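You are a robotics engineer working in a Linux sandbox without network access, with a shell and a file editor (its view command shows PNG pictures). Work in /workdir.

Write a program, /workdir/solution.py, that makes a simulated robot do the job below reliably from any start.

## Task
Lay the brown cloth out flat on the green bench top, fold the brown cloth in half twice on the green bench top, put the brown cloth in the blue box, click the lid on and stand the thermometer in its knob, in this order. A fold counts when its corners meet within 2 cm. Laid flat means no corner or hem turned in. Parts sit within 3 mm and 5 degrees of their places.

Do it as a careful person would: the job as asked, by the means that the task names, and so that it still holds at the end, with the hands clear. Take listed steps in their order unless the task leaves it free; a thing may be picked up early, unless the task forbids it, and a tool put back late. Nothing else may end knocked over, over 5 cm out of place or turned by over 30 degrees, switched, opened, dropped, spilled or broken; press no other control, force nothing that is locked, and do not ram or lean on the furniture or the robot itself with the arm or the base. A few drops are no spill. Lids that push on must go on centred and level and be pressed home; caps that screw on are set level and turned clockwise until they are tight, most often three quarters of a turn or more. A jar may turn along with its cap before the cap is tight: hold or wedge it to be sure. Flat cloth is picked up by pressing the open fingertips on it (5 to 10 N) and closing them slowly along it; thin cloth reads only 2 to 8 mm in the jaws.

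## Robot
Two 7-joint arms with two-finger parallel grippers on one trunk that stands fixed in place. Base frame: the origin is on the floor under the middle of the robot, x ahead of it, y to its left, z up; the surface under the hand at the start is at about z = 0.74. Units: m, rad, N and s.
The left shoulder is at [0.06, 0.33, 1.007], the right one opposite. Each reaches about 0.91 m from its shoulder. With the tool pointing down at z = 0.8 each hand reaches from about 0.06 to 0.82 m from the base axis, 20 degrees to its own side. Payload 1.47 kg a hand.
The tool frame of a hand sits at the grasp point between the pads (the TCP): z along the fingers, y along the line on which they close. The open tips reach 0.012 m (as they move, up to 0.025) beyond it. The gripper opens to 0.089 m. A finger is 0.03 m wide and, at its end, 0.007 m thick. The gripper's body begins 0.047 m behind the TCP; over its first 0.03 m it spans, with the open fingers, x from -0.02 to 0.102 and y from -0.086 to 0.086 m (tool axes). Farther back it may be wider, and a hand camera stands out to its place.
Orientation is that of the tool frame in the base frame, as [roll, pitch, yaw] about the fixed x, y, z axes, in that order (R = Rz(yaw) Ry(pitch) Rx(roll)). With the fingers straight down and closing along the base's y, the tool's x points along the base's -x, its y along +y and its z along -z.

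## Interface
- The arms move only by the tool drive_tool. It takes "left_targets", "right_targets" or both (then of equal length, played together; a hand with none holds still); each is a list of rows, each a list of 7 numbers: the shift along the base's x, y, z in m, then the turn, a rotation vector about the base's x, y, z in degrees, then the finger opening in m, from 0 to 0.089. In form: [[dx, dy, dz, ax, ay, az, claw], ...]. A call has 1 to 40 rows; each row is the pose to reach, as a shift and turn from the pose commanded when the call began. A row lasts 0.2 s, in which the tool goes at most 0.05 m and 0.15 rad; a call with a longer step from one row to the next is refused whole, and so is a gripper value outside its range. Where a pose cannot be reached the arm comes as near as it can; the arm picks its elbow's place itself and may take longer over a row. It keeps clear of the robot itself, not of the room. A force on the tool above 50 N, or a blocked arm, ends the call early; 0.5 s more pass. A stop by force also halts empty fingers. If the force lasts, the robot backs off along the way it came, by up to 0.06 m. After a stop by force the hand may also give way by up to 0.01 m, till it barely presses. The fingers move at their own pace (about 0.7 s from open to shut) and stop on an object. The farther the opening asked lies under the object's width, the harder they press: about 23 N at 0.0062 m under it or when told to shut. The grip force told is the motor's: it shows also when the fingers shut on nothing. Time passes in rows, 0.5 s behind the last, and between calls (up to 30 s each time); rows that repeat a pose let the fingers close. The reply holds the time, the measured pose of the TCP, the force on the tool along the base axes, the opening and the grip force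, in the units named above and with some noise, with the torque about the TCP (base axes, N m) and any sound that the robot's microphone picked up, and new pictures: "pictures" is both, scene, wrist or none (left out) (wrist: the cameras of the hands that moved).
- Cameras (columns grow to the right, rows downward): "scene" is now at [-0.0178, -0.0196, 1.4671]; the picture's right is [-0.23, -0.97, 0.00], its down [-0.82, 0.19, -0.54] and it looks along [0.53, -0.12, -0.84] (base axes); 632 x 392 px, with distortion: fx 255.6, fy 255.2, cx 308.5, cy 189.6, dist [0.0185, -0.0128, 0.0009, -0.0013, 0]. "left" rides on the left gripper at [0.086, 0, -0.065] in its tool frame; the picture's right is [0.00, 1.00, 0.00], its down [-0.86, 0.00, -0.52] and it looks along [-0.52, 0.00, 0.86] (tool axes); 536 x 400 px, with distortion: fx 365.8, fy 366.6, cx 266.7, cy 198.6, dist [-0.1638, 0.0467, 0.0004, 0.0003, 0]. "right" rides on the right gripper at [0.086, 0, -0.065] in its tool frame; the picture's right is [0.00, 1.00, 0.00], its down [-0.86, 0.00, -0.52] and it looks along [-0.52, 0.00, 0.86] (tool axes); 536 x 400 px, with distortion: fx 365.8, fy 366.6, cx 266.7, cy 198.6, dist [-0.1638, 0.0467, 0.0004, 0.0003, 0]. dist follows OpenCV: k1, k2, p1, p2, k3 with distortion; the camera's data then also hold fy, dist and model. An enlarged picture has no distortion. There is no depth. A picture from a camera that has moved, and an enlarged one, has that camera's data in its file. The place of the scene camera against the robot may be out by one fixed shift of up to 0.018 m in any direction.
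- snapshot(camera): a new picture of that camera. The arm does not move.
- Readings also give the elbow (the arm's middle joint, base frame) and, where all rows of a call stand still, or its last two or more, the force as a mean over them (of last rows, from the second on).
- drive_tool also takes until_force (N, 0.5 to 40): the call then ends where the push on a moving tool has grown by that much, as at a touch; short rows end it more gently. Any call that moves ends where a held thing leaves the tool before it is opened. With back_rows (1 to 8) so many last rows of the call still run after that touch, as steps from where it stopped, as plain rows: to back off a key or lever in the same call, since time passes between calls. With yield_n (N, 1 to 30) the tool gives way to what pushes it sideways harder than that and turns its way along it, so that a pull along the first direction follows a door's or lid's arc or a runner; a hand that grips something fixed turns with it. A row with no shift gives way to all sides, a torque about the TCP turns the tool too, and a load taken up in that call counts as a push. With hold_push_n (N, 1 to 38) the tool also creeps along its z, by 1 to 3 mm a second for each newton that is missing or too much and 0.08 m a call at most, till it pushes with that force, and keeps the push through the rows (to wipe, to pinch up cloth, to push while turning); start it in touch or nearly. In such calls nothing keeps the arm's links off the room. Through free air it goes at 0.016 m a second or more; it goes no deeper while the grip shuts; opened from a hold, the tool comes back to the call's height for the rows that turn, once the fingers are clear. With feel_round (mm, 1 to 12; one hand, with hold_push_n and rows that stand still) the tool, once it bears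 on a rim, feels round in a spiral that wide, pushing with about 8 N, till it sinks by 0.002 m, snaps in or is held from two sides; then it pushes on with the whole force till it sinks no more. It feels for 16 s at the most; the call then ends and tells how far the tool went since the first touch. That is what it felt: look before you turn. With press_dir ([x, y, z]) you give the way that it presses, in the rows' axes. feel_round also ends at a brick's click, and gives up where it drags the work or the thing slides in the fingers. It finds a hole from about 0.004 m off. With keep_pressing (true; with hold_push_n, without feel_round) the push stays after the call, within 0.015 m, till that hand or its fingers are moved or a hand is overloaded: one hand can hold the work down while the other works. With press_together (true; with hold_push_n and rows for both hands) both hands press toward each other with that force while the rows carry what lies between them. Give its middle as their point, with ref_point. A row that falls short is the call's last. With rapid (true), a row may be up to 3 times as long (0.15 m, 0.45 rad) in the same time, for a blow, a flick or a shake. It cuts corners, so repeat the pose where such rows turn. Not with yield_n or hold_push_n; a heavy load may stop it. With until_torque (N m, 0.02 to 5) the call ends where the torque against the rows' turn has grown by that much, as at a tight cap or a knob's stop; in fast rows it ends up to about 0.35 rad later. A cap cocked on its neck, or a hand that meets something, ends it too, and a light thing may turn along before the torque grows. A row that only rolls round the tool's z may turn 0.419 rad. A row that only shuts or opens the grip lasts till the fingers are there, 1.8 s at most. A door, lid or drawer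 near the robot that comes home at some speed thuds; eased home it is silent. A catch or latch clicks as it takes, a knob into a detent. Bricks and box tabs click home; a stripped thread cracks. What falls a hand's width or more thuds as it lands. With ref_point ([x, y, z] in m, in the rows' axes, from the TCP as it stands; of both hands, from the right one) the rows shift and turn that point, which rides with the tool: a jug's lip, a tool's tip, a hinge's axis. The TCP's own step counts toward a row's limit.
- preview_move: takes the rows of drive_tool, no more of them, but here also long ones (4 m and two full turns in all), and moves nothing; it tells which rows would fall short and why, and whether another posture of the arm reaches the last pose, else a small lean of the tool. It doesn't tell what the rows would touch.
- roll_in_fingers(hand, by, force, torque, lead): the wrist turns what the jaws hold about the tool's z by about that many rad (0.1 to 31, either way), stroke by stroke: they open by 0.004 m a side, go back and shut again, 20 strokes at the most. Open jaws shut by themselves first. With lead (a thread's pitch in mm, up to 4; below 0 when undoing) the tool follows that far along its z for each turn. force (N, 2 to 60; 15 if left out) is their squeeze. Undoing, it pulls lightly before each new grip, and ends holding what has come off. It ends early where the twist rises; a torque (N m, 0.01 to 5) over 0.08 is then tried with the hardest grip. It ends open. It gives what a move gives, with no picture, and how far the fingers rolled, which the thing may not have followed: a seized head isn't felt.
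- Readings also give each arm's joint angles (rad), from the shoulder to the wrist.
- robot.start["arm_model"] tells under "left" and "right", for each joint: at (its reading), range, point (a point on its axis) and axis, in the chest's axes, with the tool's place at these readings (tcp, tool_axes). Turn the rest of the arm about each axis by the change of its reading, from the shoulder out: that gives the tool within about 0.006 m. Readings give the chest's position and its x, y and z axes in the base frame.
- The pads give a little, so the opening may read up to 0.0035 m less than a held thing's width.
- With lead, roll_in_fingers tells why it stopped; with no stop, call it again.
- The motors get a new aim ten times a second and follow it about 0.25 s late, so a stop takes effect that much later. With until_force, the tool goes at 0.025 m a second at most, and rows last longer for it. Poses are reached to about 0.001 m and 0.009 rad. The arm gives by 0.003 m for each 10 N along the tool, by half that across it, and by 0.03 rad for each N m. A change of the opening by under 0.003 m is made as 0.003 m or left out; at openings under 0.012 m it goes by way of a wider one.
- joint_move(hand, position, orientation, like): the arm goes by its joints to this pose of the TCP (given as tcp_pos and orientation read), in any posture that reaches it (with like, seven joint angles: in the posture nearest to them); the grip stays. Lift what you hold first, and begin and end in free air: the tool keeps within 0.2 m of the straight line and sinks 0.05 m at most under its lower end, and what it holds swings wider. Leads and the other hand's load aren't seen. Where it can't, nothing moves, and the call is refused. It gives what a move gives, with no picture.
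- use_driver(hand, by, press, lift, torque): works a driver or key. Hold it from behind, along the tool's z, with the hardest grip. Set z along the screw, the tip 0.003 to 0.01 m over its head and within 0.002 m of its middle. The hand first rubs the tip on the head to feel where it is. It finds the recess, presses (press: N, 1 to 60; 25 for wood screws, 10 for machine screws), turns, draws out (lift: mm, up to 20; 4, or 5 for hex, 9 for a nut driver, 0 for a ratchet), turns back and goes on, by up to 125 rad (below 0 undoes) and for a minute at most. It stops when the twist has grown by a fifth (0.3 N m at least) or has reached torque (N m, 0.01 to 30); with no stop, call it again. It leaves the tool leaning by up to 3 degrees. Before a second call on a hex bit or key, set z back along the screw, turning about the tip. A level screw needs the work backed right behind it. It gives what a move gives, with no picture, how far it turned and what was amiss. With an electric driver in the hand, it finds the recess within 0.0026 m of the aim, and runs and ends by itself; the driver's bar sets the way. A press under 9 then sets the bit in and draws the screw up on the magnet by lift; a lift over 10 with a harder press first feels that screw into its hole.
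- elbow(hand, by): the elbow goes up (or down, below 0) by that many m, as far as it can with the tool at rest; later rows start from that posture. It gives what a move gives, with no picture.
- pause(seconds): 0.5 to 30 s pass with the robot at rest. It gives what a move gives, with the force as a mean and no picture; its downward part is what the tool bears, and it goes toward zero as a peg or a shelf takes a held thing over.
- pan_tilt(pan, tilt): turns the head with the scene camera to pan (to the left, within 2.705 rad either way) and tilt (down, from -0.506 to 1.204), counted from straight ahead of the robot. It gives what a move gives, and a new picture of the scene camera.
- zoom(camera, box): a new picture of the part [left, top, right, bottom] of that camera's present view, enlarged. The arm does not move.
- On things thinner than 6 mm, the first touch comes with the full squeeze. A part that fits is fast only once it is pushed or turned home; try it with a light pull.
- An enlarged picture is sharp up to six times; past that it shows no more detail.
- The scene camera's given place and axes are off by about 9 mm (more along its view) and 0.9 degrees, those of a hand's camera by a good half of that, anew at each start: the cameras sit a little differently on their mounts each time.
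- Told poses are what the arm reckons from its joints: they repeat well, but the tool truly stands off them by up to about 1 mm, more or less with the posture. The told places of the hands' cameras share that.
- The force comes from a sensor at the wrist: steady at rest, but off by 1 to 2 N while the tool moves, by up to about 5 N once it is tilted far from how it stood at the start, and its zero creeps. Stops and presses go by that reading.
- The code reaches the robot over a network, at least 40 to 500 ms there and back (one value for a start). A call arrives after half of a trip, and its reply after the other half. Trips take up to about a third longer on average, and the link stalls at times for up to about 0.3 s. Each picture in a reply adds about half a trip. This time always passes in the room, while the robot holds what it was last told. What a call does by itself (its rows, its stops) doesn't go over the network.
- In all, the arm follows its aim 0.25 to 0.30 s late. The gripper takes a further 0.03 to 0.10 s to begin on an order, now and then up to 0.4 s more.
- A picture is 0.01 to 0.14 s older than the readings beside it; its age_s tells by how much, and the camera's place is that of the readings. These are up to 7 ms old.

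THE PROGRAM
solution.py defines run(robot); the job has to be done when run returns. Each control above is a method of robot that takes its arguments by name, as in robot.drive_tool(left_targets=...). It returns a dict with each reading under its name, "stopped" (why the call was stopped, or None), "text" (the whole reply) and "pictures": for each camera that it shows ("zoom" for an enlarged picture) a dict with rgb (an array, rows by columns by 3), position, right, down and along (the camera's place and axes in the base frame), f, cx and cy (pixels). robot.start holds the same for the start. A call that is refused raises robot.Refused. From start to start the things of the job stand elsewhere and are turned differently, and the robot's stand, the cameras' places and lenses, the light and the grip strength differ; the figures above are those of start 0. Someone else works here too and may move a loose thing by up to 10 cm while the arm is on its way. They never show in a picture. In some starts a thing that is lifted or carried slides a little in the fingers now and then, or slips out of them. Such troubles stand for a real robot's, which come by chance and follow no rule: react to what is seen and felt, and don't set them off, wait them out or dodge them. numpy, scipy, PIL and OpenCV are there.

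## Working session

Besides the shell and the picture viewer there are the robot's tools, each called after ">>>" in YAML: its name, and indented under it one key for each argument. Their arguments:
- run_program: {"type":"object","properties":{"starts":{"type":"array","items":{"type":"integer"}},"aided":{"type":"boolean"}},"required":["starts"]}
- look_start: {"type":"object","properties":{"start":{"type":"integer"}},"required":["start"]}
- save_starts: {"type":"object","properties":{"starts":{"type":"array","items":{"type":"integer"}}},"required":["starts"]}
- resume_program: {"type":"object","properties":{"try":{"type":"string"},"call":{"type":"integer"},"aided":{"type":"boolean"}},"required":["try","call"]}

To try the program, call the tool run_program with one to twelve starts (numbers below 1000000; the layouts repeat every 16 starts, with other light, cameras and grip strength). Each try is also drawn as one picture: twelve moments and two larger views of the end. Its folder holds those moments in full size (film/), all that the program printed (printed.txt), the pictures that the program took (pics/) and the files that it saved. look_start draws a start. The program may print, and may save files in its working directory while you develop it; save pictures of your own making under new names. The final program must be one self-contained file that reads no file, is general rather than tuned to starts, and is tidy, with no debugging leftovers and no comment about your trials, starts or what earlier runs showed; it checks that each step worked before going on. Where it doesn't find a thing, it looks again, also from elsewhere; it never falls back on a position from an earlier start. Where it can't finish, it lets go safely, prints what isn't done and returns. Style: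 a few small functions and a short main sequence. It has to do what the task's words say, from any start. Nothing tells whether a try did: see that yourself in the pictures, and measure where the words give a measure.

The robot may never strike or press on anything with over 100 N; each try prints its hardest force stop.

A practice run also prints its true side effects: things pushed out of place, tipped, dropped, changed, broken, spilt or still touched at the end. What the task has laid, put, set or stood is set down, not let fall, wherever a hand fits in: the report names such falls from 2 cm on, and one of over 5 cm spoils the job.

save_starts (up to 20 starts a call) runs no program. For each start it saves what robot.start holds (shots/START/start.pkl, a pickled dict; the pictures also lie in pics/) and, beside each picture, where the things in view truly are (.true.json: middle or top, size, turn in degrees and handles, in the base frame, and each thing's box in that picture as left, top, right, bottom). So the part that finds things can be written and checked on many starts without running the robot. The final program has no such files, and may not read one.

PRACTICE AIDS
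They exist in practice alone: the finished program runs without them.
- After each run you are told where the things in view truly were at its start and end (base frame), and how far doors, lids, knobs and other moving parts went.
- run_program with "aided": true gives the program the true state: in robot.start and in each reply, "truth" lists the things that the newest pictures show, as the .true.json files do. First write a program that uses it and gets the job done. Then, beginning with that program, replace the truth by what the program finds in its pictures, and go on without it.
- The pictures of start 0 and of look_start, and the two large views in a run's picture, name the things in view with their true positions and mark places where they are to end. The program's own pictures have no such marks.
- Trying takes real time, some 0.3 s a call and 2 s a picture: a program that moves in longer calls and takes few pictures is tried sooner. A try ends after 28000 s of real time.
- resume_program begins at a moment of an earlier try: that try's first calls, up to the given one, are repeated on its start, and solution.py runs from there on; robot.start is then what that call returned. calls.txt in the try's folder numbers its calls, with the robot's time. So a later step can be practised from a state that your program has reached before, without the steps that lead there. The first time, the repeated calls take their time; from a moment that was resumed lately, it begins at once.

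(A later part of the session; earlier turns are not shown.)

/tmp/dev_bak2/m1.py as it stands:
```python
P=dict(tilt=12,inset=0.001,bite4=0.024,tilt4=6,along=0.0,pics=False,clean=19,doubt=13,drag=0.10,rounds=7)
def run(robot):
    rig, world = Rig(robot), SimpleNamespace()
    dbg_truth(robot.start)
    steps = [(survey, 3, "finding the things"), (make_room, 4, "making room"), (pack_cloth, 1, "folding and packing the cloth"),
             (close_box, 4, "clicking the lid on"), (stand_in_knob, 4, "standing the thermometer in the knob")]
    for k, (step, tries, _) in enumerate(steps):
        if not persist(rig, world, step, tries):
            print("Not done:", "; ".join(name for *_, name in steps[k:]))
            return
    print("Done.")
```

```bash
cd /workdir && cat dev/cloth.py
```

```text
# ------------------------------------------------------------------ handling the cloth

CLOTH = 0.32
TIP = 0.025            # how far nearly shut fingertips reach beyond the TCP
HEAP = 0.55 * CLOTH ** 2    # under this area the cloth is a heap


def see_cloth(rig, world):
    """The cloth's shape in an enlarged scene picture."""
    scene = rig.look("scene")
    found = blobs(scene.mask("brown") & grown(scene.region([at(p, BENCH) for p in world.bench]), 8), 100)
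    if not found:
        raise Failed("the cloth is not in view")
    points = scene.on_plane(found[0], BENCH)
    view = rig.zoom(scene, [at(p, BENCH) for d in range(0, 360, 90) for p in points + 0.025 * direction(d)])
    cloth = shape_of(view, cloth_outline(view))
    dbg_cloth(); dbg_save("cloth", (view, cloth.line, TRUTH.get("brown cloth")))  #DBG
    dbg("   SEEN sides", cloth.sides, "blunt %.4f dent %.4f bulge %.4f area %.3f" % (cloth.blunt, cloth.dent, cloth.bulge, cloth.area / CLOTH ** 2))  #DBG
    return cloth


def footprint(pose):
    """The hand and its camera, seen from above, as points round their outline."""
    half = 0.048 + pose.grip / 2
    shape = [(-0.04, -0.03), (-0.02, -half), (0.02, -half), (0.112, -0.025), (0.112, 0.025), (0.02, half),
             (-0.02, half), (-0.04, 0.03)]
    return pose.rot.apply([(x, y, -0.07) for x, y in shape])[:, :2] + pose.pos[:2]


def nip(point, closing, jaw=0.036, turn=0.0, slide=(0, 0)):
    """A pinch: where, along which line, how wide, how the hand is to turn later, and how it slides as it shuts."""
    return SimpleNamespace(point=point, closing=closing, jaw=jaw, turn=turn, slide=np.array(slide, float),
                           aside=np.zeros(3), pose=None)


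def scoop(edge, inward, bite, turn=0.0):
    """A pinch that takes all layers: one finger holds them down, the other pushes their edge toward it."""
    jaw = bite + 0.012
    return nip(edge + (bite - jaw / 2) * inward, inward, jaw, turn, jaw / 2 * inward)


def aim(world, nips):
    """Gives each pinch its pose, turned off its line no more than clearance needs; returns a cost."""
    box = solid("box", world.box)
    options = []
    for hand, n in nips.items():
        options.append([])
        for off, flip in itertools.product((0, 15, -15, 30, -30, 45, -45, 90), (90, -90)):
            pose = Pose(at(n.point, BENCH + TIP), wrist_yaw(hand, heading(n.closing) + flip + off), grip=n.jaw)
            twist = max(abs(yaw - 150 * SIDE[hand]) for yaw in (pose.yaw, pose.yaw + n.turn))
            cost = abs(off) / 45 + abs(pose.yaw + n.turn - 90 * SIDE[hand]) / 400 + max(0, twist - 160) / 5
            room = min(gap(footprint(p), box) for p in (pose, pose.moved(n.aside)))
            options[-1].append((cost + 200 * max(0, 0.012 - room), pose, footprint(pose.moved(n.aside))))

    def total(choice):
        near = gap(choice[0][2], choice[1][2]) if len(choice) > 1 else 1
        return sum(c[0] for c in choice) + 200 * max(0, 0.012 - near)

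    best = min(itertools.product(*options), key=total)
    for n, (_, pose, _) in zip(nips.values(), best):
        n.pose = pose
    return total(best)


def press(rig, strokes, force):
    """Keeps the fingertips pressed down while each hand goes through its (x shift, y shift, opening) rows."""
    rig.call("drive_tool", hold_push_n=force, press_dir=[0, 0, -1],
             pictures="wrist" if P.get("pics") else "none",  #DBG
             **{h + "_targets": [[float(x), float(y), 0, 0, 0, 0, float(g)] for x, y, g in rows]
                for h, rows in strokes.items()})
    rig.grip.update({h: rows[-1][2] for h, rows in strokes.items()})


def holds(rig, hand, least=0.0007):
    return rig.width(hand) > least


def above(hand, pose):
    """The pose from which the hand comes down to this one."""
    pos = at(pose.pos, 0.92)
    return pose.but(pos=pos, lean=max(pose.lean, reach_lean(hand, pos), key=np.linalg.norm))


def hover(rig, nips, cloth=None):
    """Brings the hands over their pinches; makes sure that the cloth, if given, still lies as it was seen."""
    rig.go({h: [above(h, n.pose), n.pose.moved([0, 0, 0.04])] for h, n in nips.items()})
    if cloth:
        scene = rig.look("scene")
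        known = grown(scene.region([at(p, BENCH) for p in cloth.line]), 3)
        near = scene.region(slab(np.r_[cloth.line.mean(0), 0], CLOTH + 0.15, BENCH))
        stray = grown(scene.mask("brown") & near & ~known, -1).sum()
        dbg("   stray", stray); dbg_cloth("hover")  #DBG
        if stray > 40:
            raise Failed("the cloth has been moved")


def pinch(rig, nips, least=0.0017):
    """Presses the open fingertips on the cloth, closes them along it and lifts; tries again where too little stays."""
    grips = {h: (n.pose, n.slide) for h, n in nips.items()}
    for force in (8, 10, 10):
        rig.go({h: [pose.moved(dz * UP) for dz in (0.025, 0.005)] for h, (pose, _) in grips.items()}, step=0.012)
        press(rig, {h: [(0, 0, pose.grip)] * 7 for h, (pose, _) in grips.items()}, force)
        count = 12 if any(slide.any() for _, slide in grips.values()) else 7
        press(rig, {h: [(*(k * slide), (1 - k) * pose.grip) for k in np.r_[1:count + 1, count] / count]
                    for h, (pose, slide) in grips.items()}, force)
        rig.move({h: rig.pose(h).moved(0.02 * UP) for h in grips}, step=0.012, rest=1,
                 pictures="wrist" if P.get("pics") else "none",  #DBG
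                 )
        grips = {h: (pose.moved(at(slide, 0), grip=pose.grip + 0.008), np.zeros(2))
                 for h, (pose, slide) in grips.items() if not holds(rig, h, least)}
        if not grips:
            return
    raise Failed("the fingers do not catch the cloth")


class Hang:
    """The cloth hanging from the hands that have pinched it; it is moved by the middle between their fingertips."""

    def __init__(self, rig, nips, turn=0.0):
        self.rig, self.nips, self.turn = rig, nips, turn
        self.yaws = {h: rig.pose(h).yaw for h in nips}
        self.middle = np.mean(self.tips(), axis=0)
        self.sides = {h: heading(tip - self.middle) for h, tip in zip(nips, self.tips())}
        self.half = max(np.linalg.norm(self.tips()[0] - self.middle) - 0.002, 0)

    def tips(self):
        return [self.rig.pose(h).point([0, 0, TIP])[:2] for h in self.nips]

    def poses(self, xy, z, part=1.0, trail=(0, 0)):
        """The hands' poses with this part of the turn made, the fingers leaning by at least `trail`."""
        poses = {}
        for hand, n in self.nips.items():
            tip = at(xy + self.half * direction(self.sides[hand] + part * self.turn), z)
            lean = reach_lean(hand, tip + [0, 0, TIP])
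            if np.any(trail):
                lean = lean + trail * max(0, 1 - lean @ trail / (trail @ trail))
            poses[hand] = Pose(tip, self.yaws[hand] + part * n.turn, lean, 0.0).placing([0, 0, TIP], tip)
        return poses

    def through(self, *steps, **options):
        """Moves through these steps; tells whether every hand still holds the cloth."""
        poses = [self.poses(*step) for step in steps]
        self.rig.go({h: [p[h] for p in poses] for h in self.nips}, **options,
                    pictures="both" if P.get("pics") else "none",  #DBG
                    )
        return all(holds(self.rig, h) for h in self.nips)

    def lift(self, goal, z):
        """Lifts straight up at first, then goes on toward the goal while it turns."""
        low = min(z - 0.04, BENCH + 0.14)
        return self.through(*[(self.middle + k * (goal - self.middle), low + min(1, 1.5 * k) * (z - low), k)
                              for k in (0, 0.25, 0.5, 0.75, 1)], step=0.025, rest=2)

    def tauten(self, xy, z, widest):
        """Draws the hands apart till the cloth between them is taut."""
        self.half = max(widest, self.half + 0.006)
        self.rig.move(self.poses(xy, z), step=0.005, until_force=2.5)
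        self.half = np.linalg.norm(np.subtract(*self.tips())) / 2 - 0.002
        dbg("half", self.half)  #DBG

    def lay(self, start, end, length, floor=BENCH, lean=0):
        """Sweeps the lower edge onto the floor at `start`, so that it trails, and lays the rest down toward `end`."""
        way, drag = unit(end - start), np.linalg.norm(end - start) - length
        sweep = min(0.035, drag / 2)
        return self.through((start + way * 0.005, floor + length + 0.003), (start + way * 2.4 * sweep, floor + length - sweep),
                            (end - way * 0.035, floor + 0.022, 1, -lean * way), (end, floor + 0.007, 1, -lean * way), step=0.02)


def hang_and_lay(rig, nips, turn, end, way, length, drag, widest, lean=0):
    """Lifts the pinched cloth till it hangs, turns it, and lays it along `way` with the held edge ending at `end`."""
    hang, top = Hang(rig, nips, turn), BENCH + length + 0.035
    while drag > 0.03 and any(stretch_of(h, p.pos) > 0.755 for h, p in hang.poses(end - way * (length + drag), top).items()):
        drag -= 0.01
    start = end - way * (length + drag)
    if hang.lift(start, top):
        hang.tauten(start, top, widest)
    if not all(holds(rig, h) for h in nips): dbg("LOST")  #DBG
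    if P.get("hang"): rig.zoom(rig.look("scene"), [at(start + [dx, dy], z) for dx in (-0.05, 0.05) for dy in (-0.2, 0.2) for z in (BENCH, top + 0.03)]); dbg_cloth()  #DBG
    hang.lay(start, end, length, lean=lean)


def smooth_out(rig, nips):
    """Undoes the pinches: the fingers open while they press lightly and draw the cloth outward."""
    down = {h: rig.pose(h).but(pos=at(rig.pose(h).pos, BENCH + TIP)) for h in nips}
    outward = {h: -Rot.from_euler("z", n.turn, degrees=True).apply(at(n.inward * (n.jaw / 2 + 0.002), 0)) for h, n in nips.items()}
    rig.go({h: [down[h]] + [down[h].moved(k * outward[h], grip=min(1, 0.2 + k) * n.jaw) for k in np.arange(1, 7) / 6]
            for h, n in nips.items()}, step=0.006, rest=1)
    dbg("   smooth", [rig.force(h)[2] for h in nips])  #DBG
    rig.go({h: rig.pose(h).moved(0.06 * UP) for h in nips}, step=0.02)


def slip_off(rig, shifts):
    """Opens the fingers a little and draws them off the standing crease, so that it falls their way."""
    poses = {h: rig.pose(h).but(grip=0.018) for h in shifts}
    rig.go(poses, rest=2,
           pictures="wrist" if P.get("pics") else "none",  #DBG
           )
    rig.go({h: [p.moved(at(shifts[h], 0.004)), p.moved(at(shifts[h], 0.06))] for h, p in poses.items()}, step=0.012)


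# ------------------------------------------------------------------ spreading and folding

def end_nip(cloth, tip, sense):
    """The pinch at one end of the hem that leaves the tip in this sense: on a free corner's diagonal, else on the hem."""
    point = lambda k: cloth.line[(tip.index + sense * k) % len(cloth.line)]
    free = tip.doubt < (1.5 if cloth.area > HEAP else 1.0) and abs(tip.ahead @ tip.behind) < 0.45
    if free:
        inward, hem = unit(tip.ahead + tip.behind), (tip.ahead if sense > 0 else tip.behind)
        n = nip(tip.pos + P["diag"] * inward, across(inward), P["jaw"], slide=P["jaw"] / 2 * inward * (cloth.area > HEAP))
    else:
        k = (20 if tip.doubt > 1 else 16) if cloth.area < HEAP else 14
        hem = unit(point(k + 10) - point(k - 10))
        n = nip(point(k) + 0.014 * sense * across(hem), hem, 0.04, slide=0.012 * hem * (cloth.area > HEAP))
        inward = hem
    n.hem, n.inward, n.free = hem, inward, free
    return n


def hem_cost(cloth, a, b):
    """How unlike the two ends of one hem these tips look."""
    line = cloth.line
    between = np.arange(a.index, a.index + (b.index - a.index) % len(line)) % len(line)
    length, chord = len(between) * SPACING, np.linalg.norm(a.pos - b.pos)
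    doubt = min(a.doubt, 1.8) + min(b.doubt, 1.8)
    if length > 0.45:
        return np.inf
    if cloth.area > HEAP:
        return doubt + 50 * max(abs(chord - CLOTH - 0.004) - 0.008, 0) + 5 * (length - chord)
    hull = cv2.convexHull(np.float32(line))
    notch = max(cv2.pointPolygonTest(hull, (float(x), float(y)), True) for x, y in line[between])
    return doubt + abs(length - 0.29) * 8 + 60 * notch + 6 * cloth.rough[between].mean()


def hem_plans(world, cloth):
    """Ways to take the cloth by both ends of one hem, as (cost, pinches, turn, way), the likeliest first."""
    plans = []
    for a, b in itertools.permutations(tips(cloth.line, cloth.rough), 2):
        cost = hem_cost(cloth, a, b) + sum(world.shun for t in (a, b) for p in world.let_go if np.linalg.norm(t.pos - p) < 0.06)
        ends = end_nip(cloth, a, 1), end_nip(cloth, b, -1)
        span = ends[0].point - ends[1].point
        if cost == np.inf or np.linalg.norm(span) < 0.08:
            continue
        for hands, way in ((("left", "right"), -1), (("right", "left"), 1)):
            nips = {h: SimpleNamespace(**vars(n)) for h, n in zip(hands, ends)}
            turn = wrapped(90 - heading(nips["left"].point - nips["right"].point))
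            for h, n in nips.items():
                n.turn = turn + wrapped(-90 * SIDE[h] - heading(n.hem) - turn)
            if np.linalg.norm(span) < 0.175:
                first = int(b.doubt < a.doubt)
                nips[hands[first]].aside = at((0.2 * unit(span) - span) * (1 - 2 * first), 0.02)
            reach = max(stretch_of(h, n.point) for h, n in nips.items())
            if abs(turn) < 115 and reach < 0.715:
                plans.append((cost + reach + abs(turn) / 300, nips, turn, np.array([way, 0.0])))
    plans = [(cost + aim(world, nips), nips, *rest) for cost, nips, *rest in sorted(plans, key=lambda p: p[0])[:6]]
    return sorted(plans, key=lambda p: p[0])


def fetch(rig, world, cloth):
    """Takes a cloth that offers no hem at its middle, by feel, and lays it down at the work place."""
    point = cloth.line.mean(0)
    hand = min(SIDE, key=lambda h: stretch_of(h, point))
    nips = {hand: nip(point, across(point - SHOULDER[hand]), 0.05)}
    aim(world, nips)
    pose = nips[hand].pose.but(lean=reach_lean(hand, at(point, BENCH))).placing([0, 0, TIP], at(point, BENCH))
    rig.go({hand: [above(hand, pose), pose.moved(0.12 * UP)]})
    rig.move({hand: pose}, step=0.01, until_force=4)
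    nips[hand].pose = rig.pose(hand)
    pinch(rig, nips)
    hang = Hang(rig, nips)
    hang.through((hang.middle, BENCH + 0.38), (world.middle + [0.12, 0], BENCH + 0.36), (world.middle - [0.1, 0], BENCH + 0.02))
    slip_off(rig, {hand: np.zeros(2)})


def spread_once(rig, world, cloth):
    """Hangs the cloth from a hem and lays it out."""
    plans = hem_plans(world, cloth)
    dbg("plans", [(round(c, 2), n["left"].point, n["right"].point, int(t), w[0]) for c, n, t, w in plans[:3]])  #DBG
    for _, nips, turn, way in plans:
        if any(n.aside.any() for n in nips.values()) or rig.reaches(
                {h: [above(h, n.pose), n.pose] for h, n in nips.items()}):
            break
    else:
        return fetch(rig, world, cloth)
    dbg("   TAKE", {h: (n.point, n.jaw, int(n.turn)) for h, n in nips.items()}, way)  #DBG
    for group in [{h: n} for h, n in nips.items() if n.aside.any()] + [{h: n for h, n in nips.items() if not n.aside.any()}]:
        hover(rig, group, cloth)
        pinch(rig, group)
        cloth = None
        for hand, n in group.items():
            if n.aside.any():
                rig.go({hand: rig.pose(hand).moved(n.aside)}, step=0.02)
    hang_and_lay(rig, nips, turn, world.middle + way * 0.125, way, 0.28, P["drag"], 0.125 if all(n.free for n in nips.values()) else 0.14)
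    smooth_out(rig, nips)


def side_middles(cloth, toward):
    """The middles of the cloth's side that faces this way, and of the opposite one."""
    middles = (cloth.corners + np.roll(cloth.corners, -1, 0)) / 2
    first = np.argmax((middles - cloth.middle) @ toward / np.linalg.norm(middles - cloth.middle, axis=1))
    return middles[first], middles[first - 2]


def first_fold(rig, world, cloth):
    """Lifts the cloth by its middle line, so that the halves hang together, and lays them down."""
    left, right = side_middles(cloth, [0, 1])
    bar, way = unit(left - right), direction(120)
    turn = wrapped(30 - heading(bar))
    nips = {"left": nip(left - 0.016 * bar, across(bar), 0.036, turn),
            "right": nip(right + 0.016 * bar, across(bar), 0.036, turn)}
    aim(world, nips)
    hover(rig, nips, cloth)
    pinch(rig, nips)
    hang_and_lay(rig, nips, turn, world.middle + way * 0.055, way, 0.14, 0.05, 0.0, lean=25)
    slip_off(rig, {h: 0.035 * way for h in SIDE})


def second_fold(rig, world, cloth):
    """The same across the first fold; one corner of the right fingertips takes the lower layer where it shows."""
    crease, hems = side_middles(cloth, direction(120))
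    bar, way = unit(crease - hems), np.array([-1.0, 0])
    turn = wrapped(90 - heading(bar))
    nips = {"left": nip(crease - 0.013 * bar, across(bar), 0.04, turn), "right": nip(hems, across(bar), 0.04, turn)}
    nips["left"].pose = Pose(at(nips["left"].point, BENCH + TIP), wrist_yaw("left", heading(bar) + 180), grip=0.04)
    nips["right"].pose = Pose([0, 0, 0], wrist_yaw("right", heading(bar)), P["tilt"] * bar, 0.04).placing(
        [0.015, 0, TIP], at(hems + P["inset"] * bar, BENCH))
    hover(rig, nips, cloth)
    if P.get("pics"): rig.look("right")  #DBG
    pinch(rig, nips)
    hang_and_lay(rig, nips, turn, world.middle + way * 0.05, way, 0.14, 0.05, 0.0, lean=25)
    slip_off(rig, {h: 0.035 * way for h in SIDE})


def box_cloth(rig, world, cloth):
    """Takes the folded cloth by its second crease and lays it in the box."""
    locate(rig, world, "box")
    crease, hems = side_middles(cloth, [-1, 0])
    inward, way = unit(hems - crease), direction(wrapped(world.box[2], 90) - 90)
    crease = crease + P["along"] * across(inward)
    nips = {"right": scoop(crease, inward, P["bite4"], wrapped(heading(-way) - heading(inward)))}
    aim(world, nips)
    n = nips["right"]
    n.pose = n.pose.but(lean=P["tilt4"] * inward).placing([0, 0, TIP], at(n.point, BENCH + n.jaw / 2 * np.radians(P["tilt4"])))
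    hover(rig, nips, cloth)
    pinch(rig, nips)
    hang, middle, floor = Hang(rig, nips), world.box[:2] + P["along"] * across(-way), BENCH + BOX_FILL
    length = 0.165 - P["bite4"] / 2
    hang.lift(middle - way * 0.03, BENCH + BOX_RIM + length + 0.04)
    hang.through((middle - way * 0.03, floor + length + 0.02), (middle - way * 0.09, floor + length + 0.015), step=0.02)
    hang.lay(middle - way * 0.09, middle + way * (length - 0.078), length, floor + 0.004)
    slip_off(rig, {"right": 0.008 * way})
```

```bash
cd /workdir && cat dev/job.py dev/m1.py dev/outline.py
```

```text
# ------------------------------------------------------------------ the job

def work_place(world):
    """The middle of a square for the spread cloth, beside the box and clear of the stand."""
    middle = np.array([max(0.35, world.bench[:, 0].min() + 0.035), world.box[1] + 0.2]) + CLOTH / 2
    for _ in range(5):
        middle[0] += 0.01 * (gap(slab(np.r_[middle, 0], CLOTH, 0), solid("stand", world.stand)) < 0.035)
    return middle


def free_place(world, start, outline, obstacles):
    """The place nearest to the start at which outline(place) is on the bench, clear of (obstacle, distance) pairs."""
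    def cost(place):
        crowded = sum(max(0, distance - gap(outline(place), obstacle)) for obstacle, distance in obstacles)
        return 50 * crowded + np.linalg.norm(place[:2] - start[:2]) + abs(place[2] - start[2]) / 1000

    places = [start + [dx, dy, turn] for dx in np.arange(-0.12, 0.2, 0.02) for dy in np.arange(0, 0.4, 0.02)
              for turn in {0, -wrapped(start[2], 90)}]
    return min((p for p in places if inset(world, outline(p)).min() > 0.005 and 0.24 < stretch_of("left", p) < 0.7), key=cost)


def make_room(rig, world):
    """Moves the thermometer and the lid aside where they are in the cloth's way."""
    world.middle = work_place(world)
    locate(rig, world, "lid")
    stand, thermometer = small_things(rig, world)
    swept = slab(np.r_[world.middle, 0], (CLOTH + 0.24, CLOTH + 0.06), 0)
    if gap(thermometer, swept) < 0:
        hand, seen = find_thermometer(rig, world, "left")
        place = free_place(world, np.r_[seen.middle[:2], 0], lambda p: rings(at(p, 0), [(0, 0.05)]),
                           [(swept, 0.04), (stand, 0.015), (solid("lid", world.lid), 0.015)])
        move_thermometer(rig, world, hand, seen, place, upright=False)
        stand, thermometer = small_things(rig, world)
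        if gap(thermometer, swept) < 0:
            raise Failed("the thermometer is still in the way")
    needed = slab(np.r_[world.middle + [0.02, 0], 0], CLOTH + 0.12, 0)
    if gap(solid("lid", world.lid), needed) < 0:
        place = free_place(world, world.lid, lambda p: solid("lid", p), [(needed, 0.015), (stand, 0.025), (thermometer, 0.025)])
        dbg("lid to", place)  #DBG
        shift_lid(rig, world, place)
        if gap(solid("lid", world.lid), needed) < -0.03:
            raise Failed("the lid is still in the way")


def folds_shown(cloth, slack=0.0):
    """How many neat folds the outline shows: 0 for the flat cloth, -1 for none of these."""
    short, long = sorted((cloth.sides[::2], cloth.sides[1::2]), key=sum)
    if abs(cloth.sides - CLOTH - 0.005).max() < 0.012 + slack:
        return 0 if max(cloth.blunt, cloth.dent, cloth.bulge / 2) < 0.008 + slack else -1
    if abs(short - CLOTH / 2).max() < 0.018 and max(cloth.dent, cloth.bulge) < 0.02:
        if abs(long - CLOTH).max() < 0.02:
            return 1
        if long.max() < CLOTH / 2 + 0.025:
            return 2
    return -1


def in_box(rig, world):
    """Whether the cloth shows inside the box and nowhere else."""
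    scene = rig.look("scene")
    view = rig.zoom(scene, solid("box", world.box, 0.06))
    dbg_cloth(); dbg_save("boxed", (view, world.box, TRUTH.get("brown cloth")))  #DBG
    brown, mouth = grown(view.mask("brown"), -2), view.region(slab(world.box, 0.222, BENCH + BOX_RIM))
    return brown[mouth].mean() > 0.15 and (brown & ~mouth & bench_mask(view, world)).sum() < 50


def pack_cloth(rig, world):
    """Spreads the cloth, folds it twice and lays it in the box; spreads it anew where a fold doesn't come out neat."""
    folds, world.let_go = -1, []
    for k in range(P["rounds"]):
        cloth = see_cloth(rig, world)
        shown = folds_shown(cloth, 0.001 * np.clip(k - 3, 0, 6))
        folds = shown if shown <= folds + 1 else -1
        dbg("STAGE", folds, "real %d" % (_time.time() - _T0)); dbg_state(rig, world)  #DBG
        try:
            {-1: spread_once, 0: first_fold, 1: second_fold, 2: box_cloth}[folds](rig, world, cloth)
            world.shun = 0.2
        except Failed as trouble:
            world.shun = 1.5
            dbg("FAILED", trouble)  #DBG
            let_go(rig)
        world.let_go = [rig.pose(hand).pos[:2] for hand in SIDE]
        rig.park()
        if folds == 2 and in_box(rig, world):
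            return
    raise Failed("the cloth does not come out neat")


def let_go(rig):
    """Lowers what the hands still hold till it rests, and opens the fingers."""
    shut = [hand for hand in SIDE if rig.grip[hand] == 0]
    lowered = {hand: rig.pose(hand).but(pos=at(rig.pose(hand).pos, BENCH + TIP)) for hand in shut if holds(rig, hand)}
    if lowered:
        rig.move(lowered, step=0.01, until_force=3)
    if shut:
        rig.move({hand: rig.pose(hand).but(grip=rig.width(hand) + 0.025) for hand in shut}, rest=2)


def persist(rig, world, step, tries):
    """Does a step, starting it over where it fails; tells whether it got done."""
    for _ in range(tries):
        try:
            step(rig, world)
            rig.park()
            dbg("DONE", step.__name__, "real %d" % (_time.time() - _T0)); dbg_state(rig, world)  #DBG
            return True
        except (Failed, rig.robot.Refused) as trouble:
            print("Trouble:", trouble)
            dbg("FAILED", trouble)  #DBG
            let_go(rig)
            rig.park()
    return False


P=dict(tilt=12,inset=0.001,bite4=0.024,tilt4=6,along=0.0,pics=False,drag=0.11,rounds=9,diag=0.037,jaw=0.036)
def run(robot):
    rig, world = Rig(robot), SimpleNamespace()
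    dbg_truth(robot.start)
    steps = [(survey, 3, "finding the things"), (make_room, 4, "making room"), (pack_cloth, 1, "folding and packing the cloth"),
             (close_box, 4, "clicking the lid on"), (stand_in_knob, 4, "standing the thermometer in the knob")]
    for k, (step, tries, _) in enumerate(steps):
        if not persist(rig, world, step, tries):
            print("Not done:", "; ".join(name for *_, name in steps[k:]))
            return
    print("Done.")

# ------------------------------------------------------------------ the cloth's outline

SPACING = 0.002


def cloth_outline(view):
    """The cloth's outline on the bench, counter-clockwise, a point every SPACING; None if it isn't in view."""
    found = blobs(grown(grown(view.mask("brown"), 2), -2), 300)
    if not found:
        return None
    line = view.on_plane(sharpen(view, found[0], (1, -1, 0)), BENCH + 0.002)
    line = gaussian_filter1d(line, 1.5, axis=0, mode="wrap")
    if cv2.contourArea(np.float32(line), oriented=True) < 0:
        line = line[::-1]
    line = np.vstack([line, line[:1]])
    run = np.r_[0, np.cumsum(np.linalg.norm(np.diff(line, axis=0), axis=1))]
    return np.column_stack([np.interp(np.arange(0, run[-1], SPACING), run, c) for c in line.T])


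def bend(line, span):
    """The left turn, in degrees, between the chords to `span` points behind and ahead."""
    behind, ahead = line - np.roll(line, span, 0), np.roll(line, -span, 0) - line
    return wrapped(heading(ahead.T) - heading(behind.T))


def roughness(view, line):
    """For each outline point, how strongly the shading changes just inside it: about 0 on flat cloth, 1 on folds."""
    shade = np.log(cv2.GaussianBlur(view.rgb[..., 0].astype(np.float32), (0, 0), 1.5) + 4)
    scale = view.lens[0, 0] / np.linalg.norm(view.pos - at(line.mean(0), BENCH)) / 1000
    creases = np.hypot(*np.gradient(shade)) * scale * grown(view.mask("brown"), -4)
    chord = np.roll(line, -5, 0) - np.roll(line, 5, 0)
    inward = across(chord.T).T / np.maximum(np.linalg.norm(chord, axis=1, keepdims=True), 1e-6)
    samples = []
    for depth in np.arange(0.004, 0.026, 0.002):
        where = view.pixels(np.column_stack([line + depth * inward, np.full(len(line), BENCH)])).astype(np.float32)
        samples.append(cv2.remap(creases.astype(np.float32), where[None, :, 0], where[None, :, 1], cv2.INTER_LINEAR)[0])
    return np.minimum(gaussian_filter1d(np.max(samples, axis=0), 3, mode="wrap") / 0.08, 1)


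def tips(line, rough):
    """The outline's outward tips, each with its two edges' directions and how unlike a free corner it looks."""
    turning = bend(line, 8)
    found = []
    for i in np.flatnonzero((turning > 30) & (turning == maximum_filter1d(turning, 17, mode="wrap"))):
        point = lambda k: line[(i + k) % len(line)]
        ahead, behind = unit(point(14) - point(3)), unit(point(-14) - point(-3))
        angle = np.degrees(np.arccos(ahead @ behind))
        crooked = sum(np.degrees(np.arccos(np.clip(unit(point(24 * s) - point(13 * s)) @ e, -1, 1)))
                      for s, e in ((1, ahead), (-1, behind)))
        doubt = abs(angle - 90) / 45 + min(crooked, 60) / 120 + 1.5 * rough[np.arange(i - 15, i + 16) % len(line)].mean()
        found.append(SimpleNamespace(index=i, pos=point(0), ahead=ahead, behind=behind, doubt=doubt))
    return found


def quadrangle(line):
    """The four-sided figure that the outline's straight stretches make, counter-clockwise."""
    rough = cv2.boxPoints(cv2.minAreaRect(np.float32(line))).astype(float)
    rough = rough[np.argsort(heading((rough - rough.mean(0)).T))]
    sides = []
    for a, b in zip(rough, np.roll(rough, -1, 0)):
        along, inward = (line - a) @ (b - a) / np.sum((b - a) ** 2), (line - a) @ across(unit(b - a))
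        near = line[(abs(along - 0.5) < 0.42) & (inward < 0.04)]
        if len(near) < 10:
            return rough
        fit = cv2.fitLine(np.float32(near * 1000), cv2.DIST_HUBER, 1.5, 0.01, 0.01)[:, 0]
        sides.append(np.r_[across(fit[:2]), across(fit[:2]) @ fit[2:] / 1000])
    pairs = np.stack([np.roll(sides, 1, 0), sides], 1)
    return np.linalg.solve(pairs[..., :2], pairs[..., 2:])[..., 0]


def shape_of(view, line):
    """The cloth as it lies: its outline, the fitted corners, and how well it fills that figure."""
    corners = quadrangle(line)
    sides = np.linalg.norm(np.roll(corners, -1, 0) - corners, axis=1)
    off = np.array([cv2.pointPolygonTest(np.float32(corners), (float(x), float(y)), True) for x, y in line])
    blunt = np.array([np.linalg.norm(line - c, axis=1).min() for c in corners])
    return SimpleNamespace(line=line, rough=roughness(view, line), corners=corners, sides=sides, middle=corners.mean(0),
                           blunt=blunt.max(), dent=off.max(), bulge=-off.min(), area=cv2.contourArea(np.float32(line)))
```

```bash
cd /workdir && cat dev/vision.py dev/survey.py
```

```text
# ------------------------------------------------------------------ pictures

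class View:
    """A picture with its camera; `mount` (shift, then turn, in camera axes) corrects the camera's told place."""

    def __init__(self, picture, camera, mount=np.zeros(6)):
        self.camera, self.rgb = camera, np.asarray(picture["rgb"])
        self.told = np.array(picture["position"], float), Rot.from_matrix(
            np.column_stack([picture[k] for k in ("right", "down", "along")])).as_matrix()
        f = picture["f"]
        self.lens = np.array([[f, 0, picture["cx"]], [0, picture.get("fy", f), picture["cy"]], [0, 0, 1.0]])
        self.dist = np.array(picture.get("dist", np.zeros(5)), float)
        self.correct(mount)
        smooth = cv2.GaussianBlur(self.rgb.astype(np.float32), (0, 0), 0.9) + 4
        red, blue = np.log(smooth[..., 0] / smooth[..., 1]), np.log(smooth[..., 2] / smooth[..., 1])
        greenish = (red < -0.1) & (blue < 0.02) & (red + blue < -0.25) & (smooth[..., 1] > 40)
        bench = np.median(smooth[greenish], axis=0) if greenish.mean() > 0.01 else np.array([105, 137, 118.0])
        self.red, self.blue = red - np.log(bench[0] / bench[1]), blue - np.log(bench[2] / bench[1])
        self.bright = smooth[..., 1] / bench[1]

    def correct(self, mount):
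        pos, axes = self.told
        self.pos, self.axes = pos + axes @ mount[:3], axes @ Rot.from_rotvec(mount[3:]).as_matrix()

    def mask(self, colour):
        red, blue, bright = self.red, self.blue, self.bright
        return {"green": (abs(red) < 0.12) & (abs(blue) < 0.16) & (bright > 0.3),
                "blue": (blue > 0.3) & (blue - red > 0.3),
                "brown": (red > 0.22) & (red - blue > 0.3) & (bright > 0.1),
                "dark": (red > 0.1) & (blue > 0.05) & (abs(red - blue) < 0.25) & (bright < 0.85),
                "white": (red > 0.12) & (abs(red - blue - 0.1) < 0.22) & (bright > 1.0)}[colour]

    def flat(self, pixels):
        """Pixels as points of the undistorted picture plane at distance 1."""
        pixels = np.asarray(pixels, float).reshape(-1, 1, 2)
        return cv2.undistortPointsIter(pixels, self.lens, self.dist, None, None, (3, 20, 1e-8)).reshape(-1, 2)

    def project(self, points):
        local = (np.atleast_2d(points) - self.pos) @ self.axes
        return local[:, :2] / local[:, 2:]

    def pixels(self, points):
        rays = np.column_stack([self.project(points), np.ones(len(np.atleast_2d(points)))])
        return cv2.projectPoints(rays, np.zeros(3), np.zeros(3), self.lens, self.dist)[0].reshape(-1, 2)

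    def on_plane(self, pixels, z):
        """Where the rays through these pixels meet the level plane at height z, as x and y."""
        flat = self.flat(pixels)
        rays = np.column_stack([flat, np.ones(len(flat))]) @ self.axes.T
        return (self.pos + rays * ((z - self.pos[2]) / np.minimum(rays[:, 2:], -1e-3)))[:, :2]

    def region(self, points):
        """The mask of the pixels that the hull of these points covers."""
        mask = np.zeros(self.rgb.shape[:2], np.uint8)
        cv2.fillConvexPoly(mask, cv2.convexHull(np.clip(self.pixels(points), -5e3, 5e3).astype(np.int32)), 1)
        return mask > 0


def grown(mask, by):
    kernel = cv2.getStructuringElement(cv2.MORPH_ELLIPSE, (2 * abs(by) + 1,) * 2)
    return (cv2.dilate if by > 0 else cv2.erode)(mask.astype(np.uint8), kernel) > 0


def blobs(mask, least=20):
    """The outer contours of a mask, the largest first."""
    found = cv2.findContours(mask.astype(np.uint8), cv2.RETR_EXTERNAL, cv2.CHAIN_APPROX_NONE)[0]
    return [c[:, 0] for c in sorted(found, key=cv2.contourArea, reverse=True) if cv2.contourArea(c) >= least]


def sharpen(view, contour, weights):
    """Moves contour points along their normals to where the weighted colour falls off outward."""
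    tangent = (np.roll(contour, -4, 0) - np.roll(contour, 4, 0)).astype(float)
    outward = tangent[:, ::-1] * [1, -1] / np.maximum(np.linalg.norm(tangent, axis=1, keepdims=True), 1e-6)
    outward *= np.sign(cv2.contourArea(contour, oriented=True))
    steps = np.arange(-3, 3.6, 0.5)
    where = (contour[:, None] + outward[:, None] * steps[:, None]).astype(np.float32)
    channel = cv2.GaussianBlur(view.rgb.astype(np.float32) @ np.float32(weights), (0, 0), 0.7)
    fall = np.maximum(-np.diff(cv2.remap(channel, where[..., 0], where[..., 1], cv2.INTER_LINEAR)), 0) ** 3 + 1e-6
    return contour + outward * (fall @ (steps[1:] - 0.25) / fall.sum(1))[:, None]


def largest(mask, least, name):
    """The contour of the mask's largest blob, small gaps closed."""
    found = blobs(grown(grown(mask, 2), -2), least)
    if not found:
        raise Failed("the %s is not where it was looked for" % name)
    return found[0]


def edge_points(view, contour, weights, beside=None):
    """The contour's sub-pixel points in the picture plane, where it lies next to the colour `beside`."""
    rows, columns = view.rgb.shape[:2]
    keep = (contour.min(1) > 4) & (contour[:, 0] < columns - 5) & (contour[:, 1] < rows - 5)
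    if beside:
        keep &= grown(grown(view.mask(beside), -2), 7)[contour[:, 1], contour[:, 0]]
    if keep.sum() < 30:
        raise Failed("too little of an outline shows")
    return view.flat(sharpen(view, contour, weights)[keep][::3])


def slab(place, size, *heights):
    """The corners of a rectangle or square at place (x, y, yaw in degrees), at each of these heights."""
    half = np.array([direction(place[2]), direction(place[2] + 90)]) * np.reshape(size, (-1, 1)) / 2
    return np.array([at(place[:2] + np.dot(signs, half), z) for z in heights
                     for signs in ((1, 1), (-1, 1), (-1, -1), (1, -1))])


def rings(centre, profile, frame=Rot.identity()):
    """Points round a turned shape, given as (height along the frame's z, radius) pairs."""
    circle = direction(np.arange(0, 360, 10)).T
    return centre + frame.apply(np.vstack([np.column_stack([r * circle, np.full(36, z)]) for z, r in profile]))


def outside(view, points, solid):
    """How far, in pixels, picture-plane points lie outside the silhouette of a convex solid."""
    shown = view.project(solid)
    hull = shown[cv2.convexHull(shown.astype(np.float32), returnPoints=False)[:, 0]]
    normals = (np.roll(hull, -1, 0) - hull)[:, ::-1] * [1, -1]
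    normals /= np.maximum(np.linalg.norm(normals, axis=1, keepdims=True), 1e-12)
    return (points @ normals.T - (hull * normals).sum(1)).max(1) * view.lens[0, 0]



def robust_fit(residuals, start, scale, noise=0.5):
    """The values that bring most residuals near zero, and the mean misfit that is left."""
    for loss, width in (("soft_l1", 5.0), ("cauchy", noise)):
        start = least_squares(residuals, start, loss=loss, f_scale=width, x_scale=scale, max_nfev=40).x
    return start, np.minimum(np.abs(residuals(start)), 4).mean()


def fit_shape(shape, sightings, guess, turns=(0,), noise=0.5):
    """The x, y and yaw for which the silhouette of shape(place) fits these (view, edge points), and the misfit."""
    residuals = lambda place: np.concatenate([outside(view, points, shape(place)) for view, points in sightings])
    fits = [robust_fit(residuals, np.r_[guess[:2], turn], [0.01, 0.01, 5], noise) for turn in turns]
    return min(fits, key=lambda fit: fit[1])


def gap(a, b):
    """The distance between two convex outlines, seen from above; below zero where they overlap."""
    ways = direction(np.arange(0, 360, 5))
    return ((np.atleast_2d(a)[:, :2] @ ways).min(0) - (np.atleast_2d(b)[:, :2] @ ways).max(0)).max()

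# ------------------------------------------------------------------ finding the things

BOX_RIM, BOX_FILL = 0.102, 0.058
LID_PLUG, LID_PLATE, LID_HEIGHT = 0.008, 0.012, 0.04
SOLIDS = {"box": (0.222, 0, BOX_RIM), "lid": (0.23, LID_PLUG, LID_PLATE), "stand": ((0.09, 0.07), 0, 0.008)}
COLOURS = {"box": ("blue", (0, -1, 1)), "lid": ("white", (1, 0, 0)), "stand": ("dark", (0, -1, 0))}


def solid(name, place, margin=0.0, foot=BENCH):
    size, low, high = SOLIDS[name]
    return slab(place, np.add(size, 2 * margin), foot + low, foot + high)


def edges_of(view, name, place, margin):
    colour, weights = COLOURS[name]
    contour = largest(view.mask(colour) & view.region(solid(name, place, margin)), 100, name)
    return edge_points(view, contour, weights, "green")


def fit_place(name, sightings, guess):
    place, misfit = fit_shape(lambda p: solid(name, p), sightings, guess, (0, 45, 90, 135) if name == "stand" else (0, 45))
    dbg("   FIT", name, place, "%.2f" % misfit, dbg_true(name))  #DBG
    if misfit > 3.0:
        raise Failed("the %s does not look as it should" % name)
    return place


def bench_outline(view):
    outline = view.on_plane(largest(grown(view.mask("green"), -1), 2000, "bench"), BENCH)
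    return cv2.boxPoints(cv2.minAreaRect(np.float32(outline))).astype(float)


def bench_mask(view, world, near=None, within=0.0):
    """The pixels that show the bench top short of its edges, if asked only near a point."""
    step, (rows, columns) = 4, view.rgb.shape[:2]
    grid = np.mgrid[:rows:step, :columns:step]
    points = view.on_plane(grid[::-1].reshape(2, -1).T + step / 2, BENCH)
    keep = inset(world, points) > 0.012
    if near is not None:
        keep &= np.linalg.norm(points - near[:2], axis=1) < within
    return np.kron(keep.reshape(grid.shape[1:]), np.ones((step, step), bool))[:rows, :columns]


def inset(world, points):
    """How far these points lie inside the bench's edges."""
    offsets = np.atleast_2d(points)[:, :2] - world.bench.mean(0)
    sides = world.bench[1] - world.bench[0], world.bench[2] - world.bench[1]
    return np.min([np.linalg.norm(side) / 2 - np.abs(offsets @ unit(side)) for side in sides], axis=0)


def spot(view, world, name):
    """The rough middle of the box (large and blue), the lid (a small blue thing on white) or the stand (dark)."""
    mask = view.mask("dark" if name == "stand" else "blue") & bench_mask(view, world)
    if name == "stand":
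        mask = grown(mask & ~view.region(solid("box", world.box, 0.02)), -2)
    for contour in blobs(grown(mask, 1), 15):
        z = BENCH + {"box": 0.06, "lid": 0.026, "stand": 0.008}[name]
        middle, radius = cv2.minEnclosingCircle(np.float32(view.on_plane(contour, z)))
        white = view.mask("white")[view.region(slab(np.r_[middle, 0], 0.15, BENCH))].mean()
        if {"box": radius > 0.1, "lid": radius < 0.05 and white > 0.45, "stand": 0.03 < radius < 0.085}[name]:
            return np.r_[middle, 0]
    raise Failed("the %s is not in view" % name)


def search(rig, find):
    """Gives find(scene picture); where that fails, takes the hands out of the way and turns the head to look again."""
    for pan, tilt in ((None, None), (0.0, 0.95), (0.45, 0.95), (-0.45, 0.95), (0.0, 0.7)):
        if pan is not None:
            rig.park()
            rig.call("pan_tilt", pan=pan, tilt=tilt)
        try:
            return find(rig.look("scene"))
        except Failed as trouble:
            missing = trouble
    raise missing


def locate(rig, world, name):
    """Finds the box, the lid or the stand in an enlarged scene picture, notes its place and gives the sighting."""
    def find(scene):
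        guess = spot(scene, world, name)
        view = rig.zoom(scene, solid(name, guess, 0.07))
        sighting = view, edges_of(view, name, guess, 0.08 if name != "stand" else 0.03)
        setattr(world, name, fit_place(name, [sighting], guess))
        return sighting

    return search(rig, find)


def stretch_of(hand, point):
    return np.linalg.norm(point[:2] - SHOULDER[hand])


def reach_lean(hand, point):
    """How far the fingers must point away from the shoulder to reach a point."""
    upright = 0.69 - 2.0 * max(point[2] - 0.9, 0) ** 2
    return unit(point[:2] - SHOULDER[hand]) * np.clip((stretch_of(hand, point) - upright) / 0.0038, 0, 45)


def eye_pose(hand, target, distance, yaw):
    """The pose whose camera sees the target from that distance, above the fingers in the picture."""
    pose = Pose([0, 0, 0], yaw, 0.7 * reach_lean(hand, at(target, target[2] + distance + 0.02)))
    return pose.placing([0.086 - distance * np.sin(0.4), 0, distance * np.cos(0.4) - 0.065], target)


def calibrate(rig, world, sightings):
    """Fits the three cameras' mounts together with the places of box and lid."""
    cameras, names = list(rig.mounts), ["box", "lid"]
    spread = np.concatenate([[0.012] * 6 if c == "scene" else [0.004] * 3 + [0.006] * 3 for c in cameras])

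    def misfits(x):
        for name, view, points in sightings:
            view.correct(x[:18].reshape(3, 6)[cameras.index(view.camera)])
            yield outside(view, points, solid(name, x[18:].reshape(2, 3)[names.index(name)]))

    x, _ = robust_fit(lambda x: np.concatenate([*misfits(x), x[:18] / spread]),
                      np.r_[np.zeros(18), world.box, world.lid], np.r_[spread, [0.005, 0.005, 1] * 2])
    dbg("calibrated", [np.median(np.abs(m)).round(2) for m in misfits(x)], x[18:])  #DBG
    if max(np.median(np.abs(m)) for m in misfits(x)) > 1.0:
        raise Failed("the pictures of box and lid do not agree")
    rig.mounts = dict(zip(cameras, x[:18].reshape(3, 6)))
    world.box, world.lid = x[18:].reshape(2, 3)


def survey(rig, world):
    """Finds bench, box, lid and stand, and calibrates the cameras on box and lid."""
    for hand in SIDE:
        rig.reset_posture(hand)
    world.bench = search(rig, bench_outline)
    watched = {"left": "lid", "right": "box"}
    sightings = [(name, *locate(rig, world, name)) for name in watched.values()]
    for yaw in (180, 90, 0):
        rig.move({hand: eye_pose(hand, at(getattr(world, name), BENCH + SOLIDS[name][2]), 0.34, yaw * SIDE[hand])
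                  for hand, name in watched.items()}, rest=2, pictures="wrist")
        for hand, name in watched.items():
            view = View(rig.last["pictures"][hand], hand)
            sightings.append((name, view, edges_of(view, name, getattr(world, name), 0.05)))
    calibrate(rig, world, sightings)
    rig.park()
    world.bench = search(rig, bench_outline)
    locate(rig, world, "stand")
```

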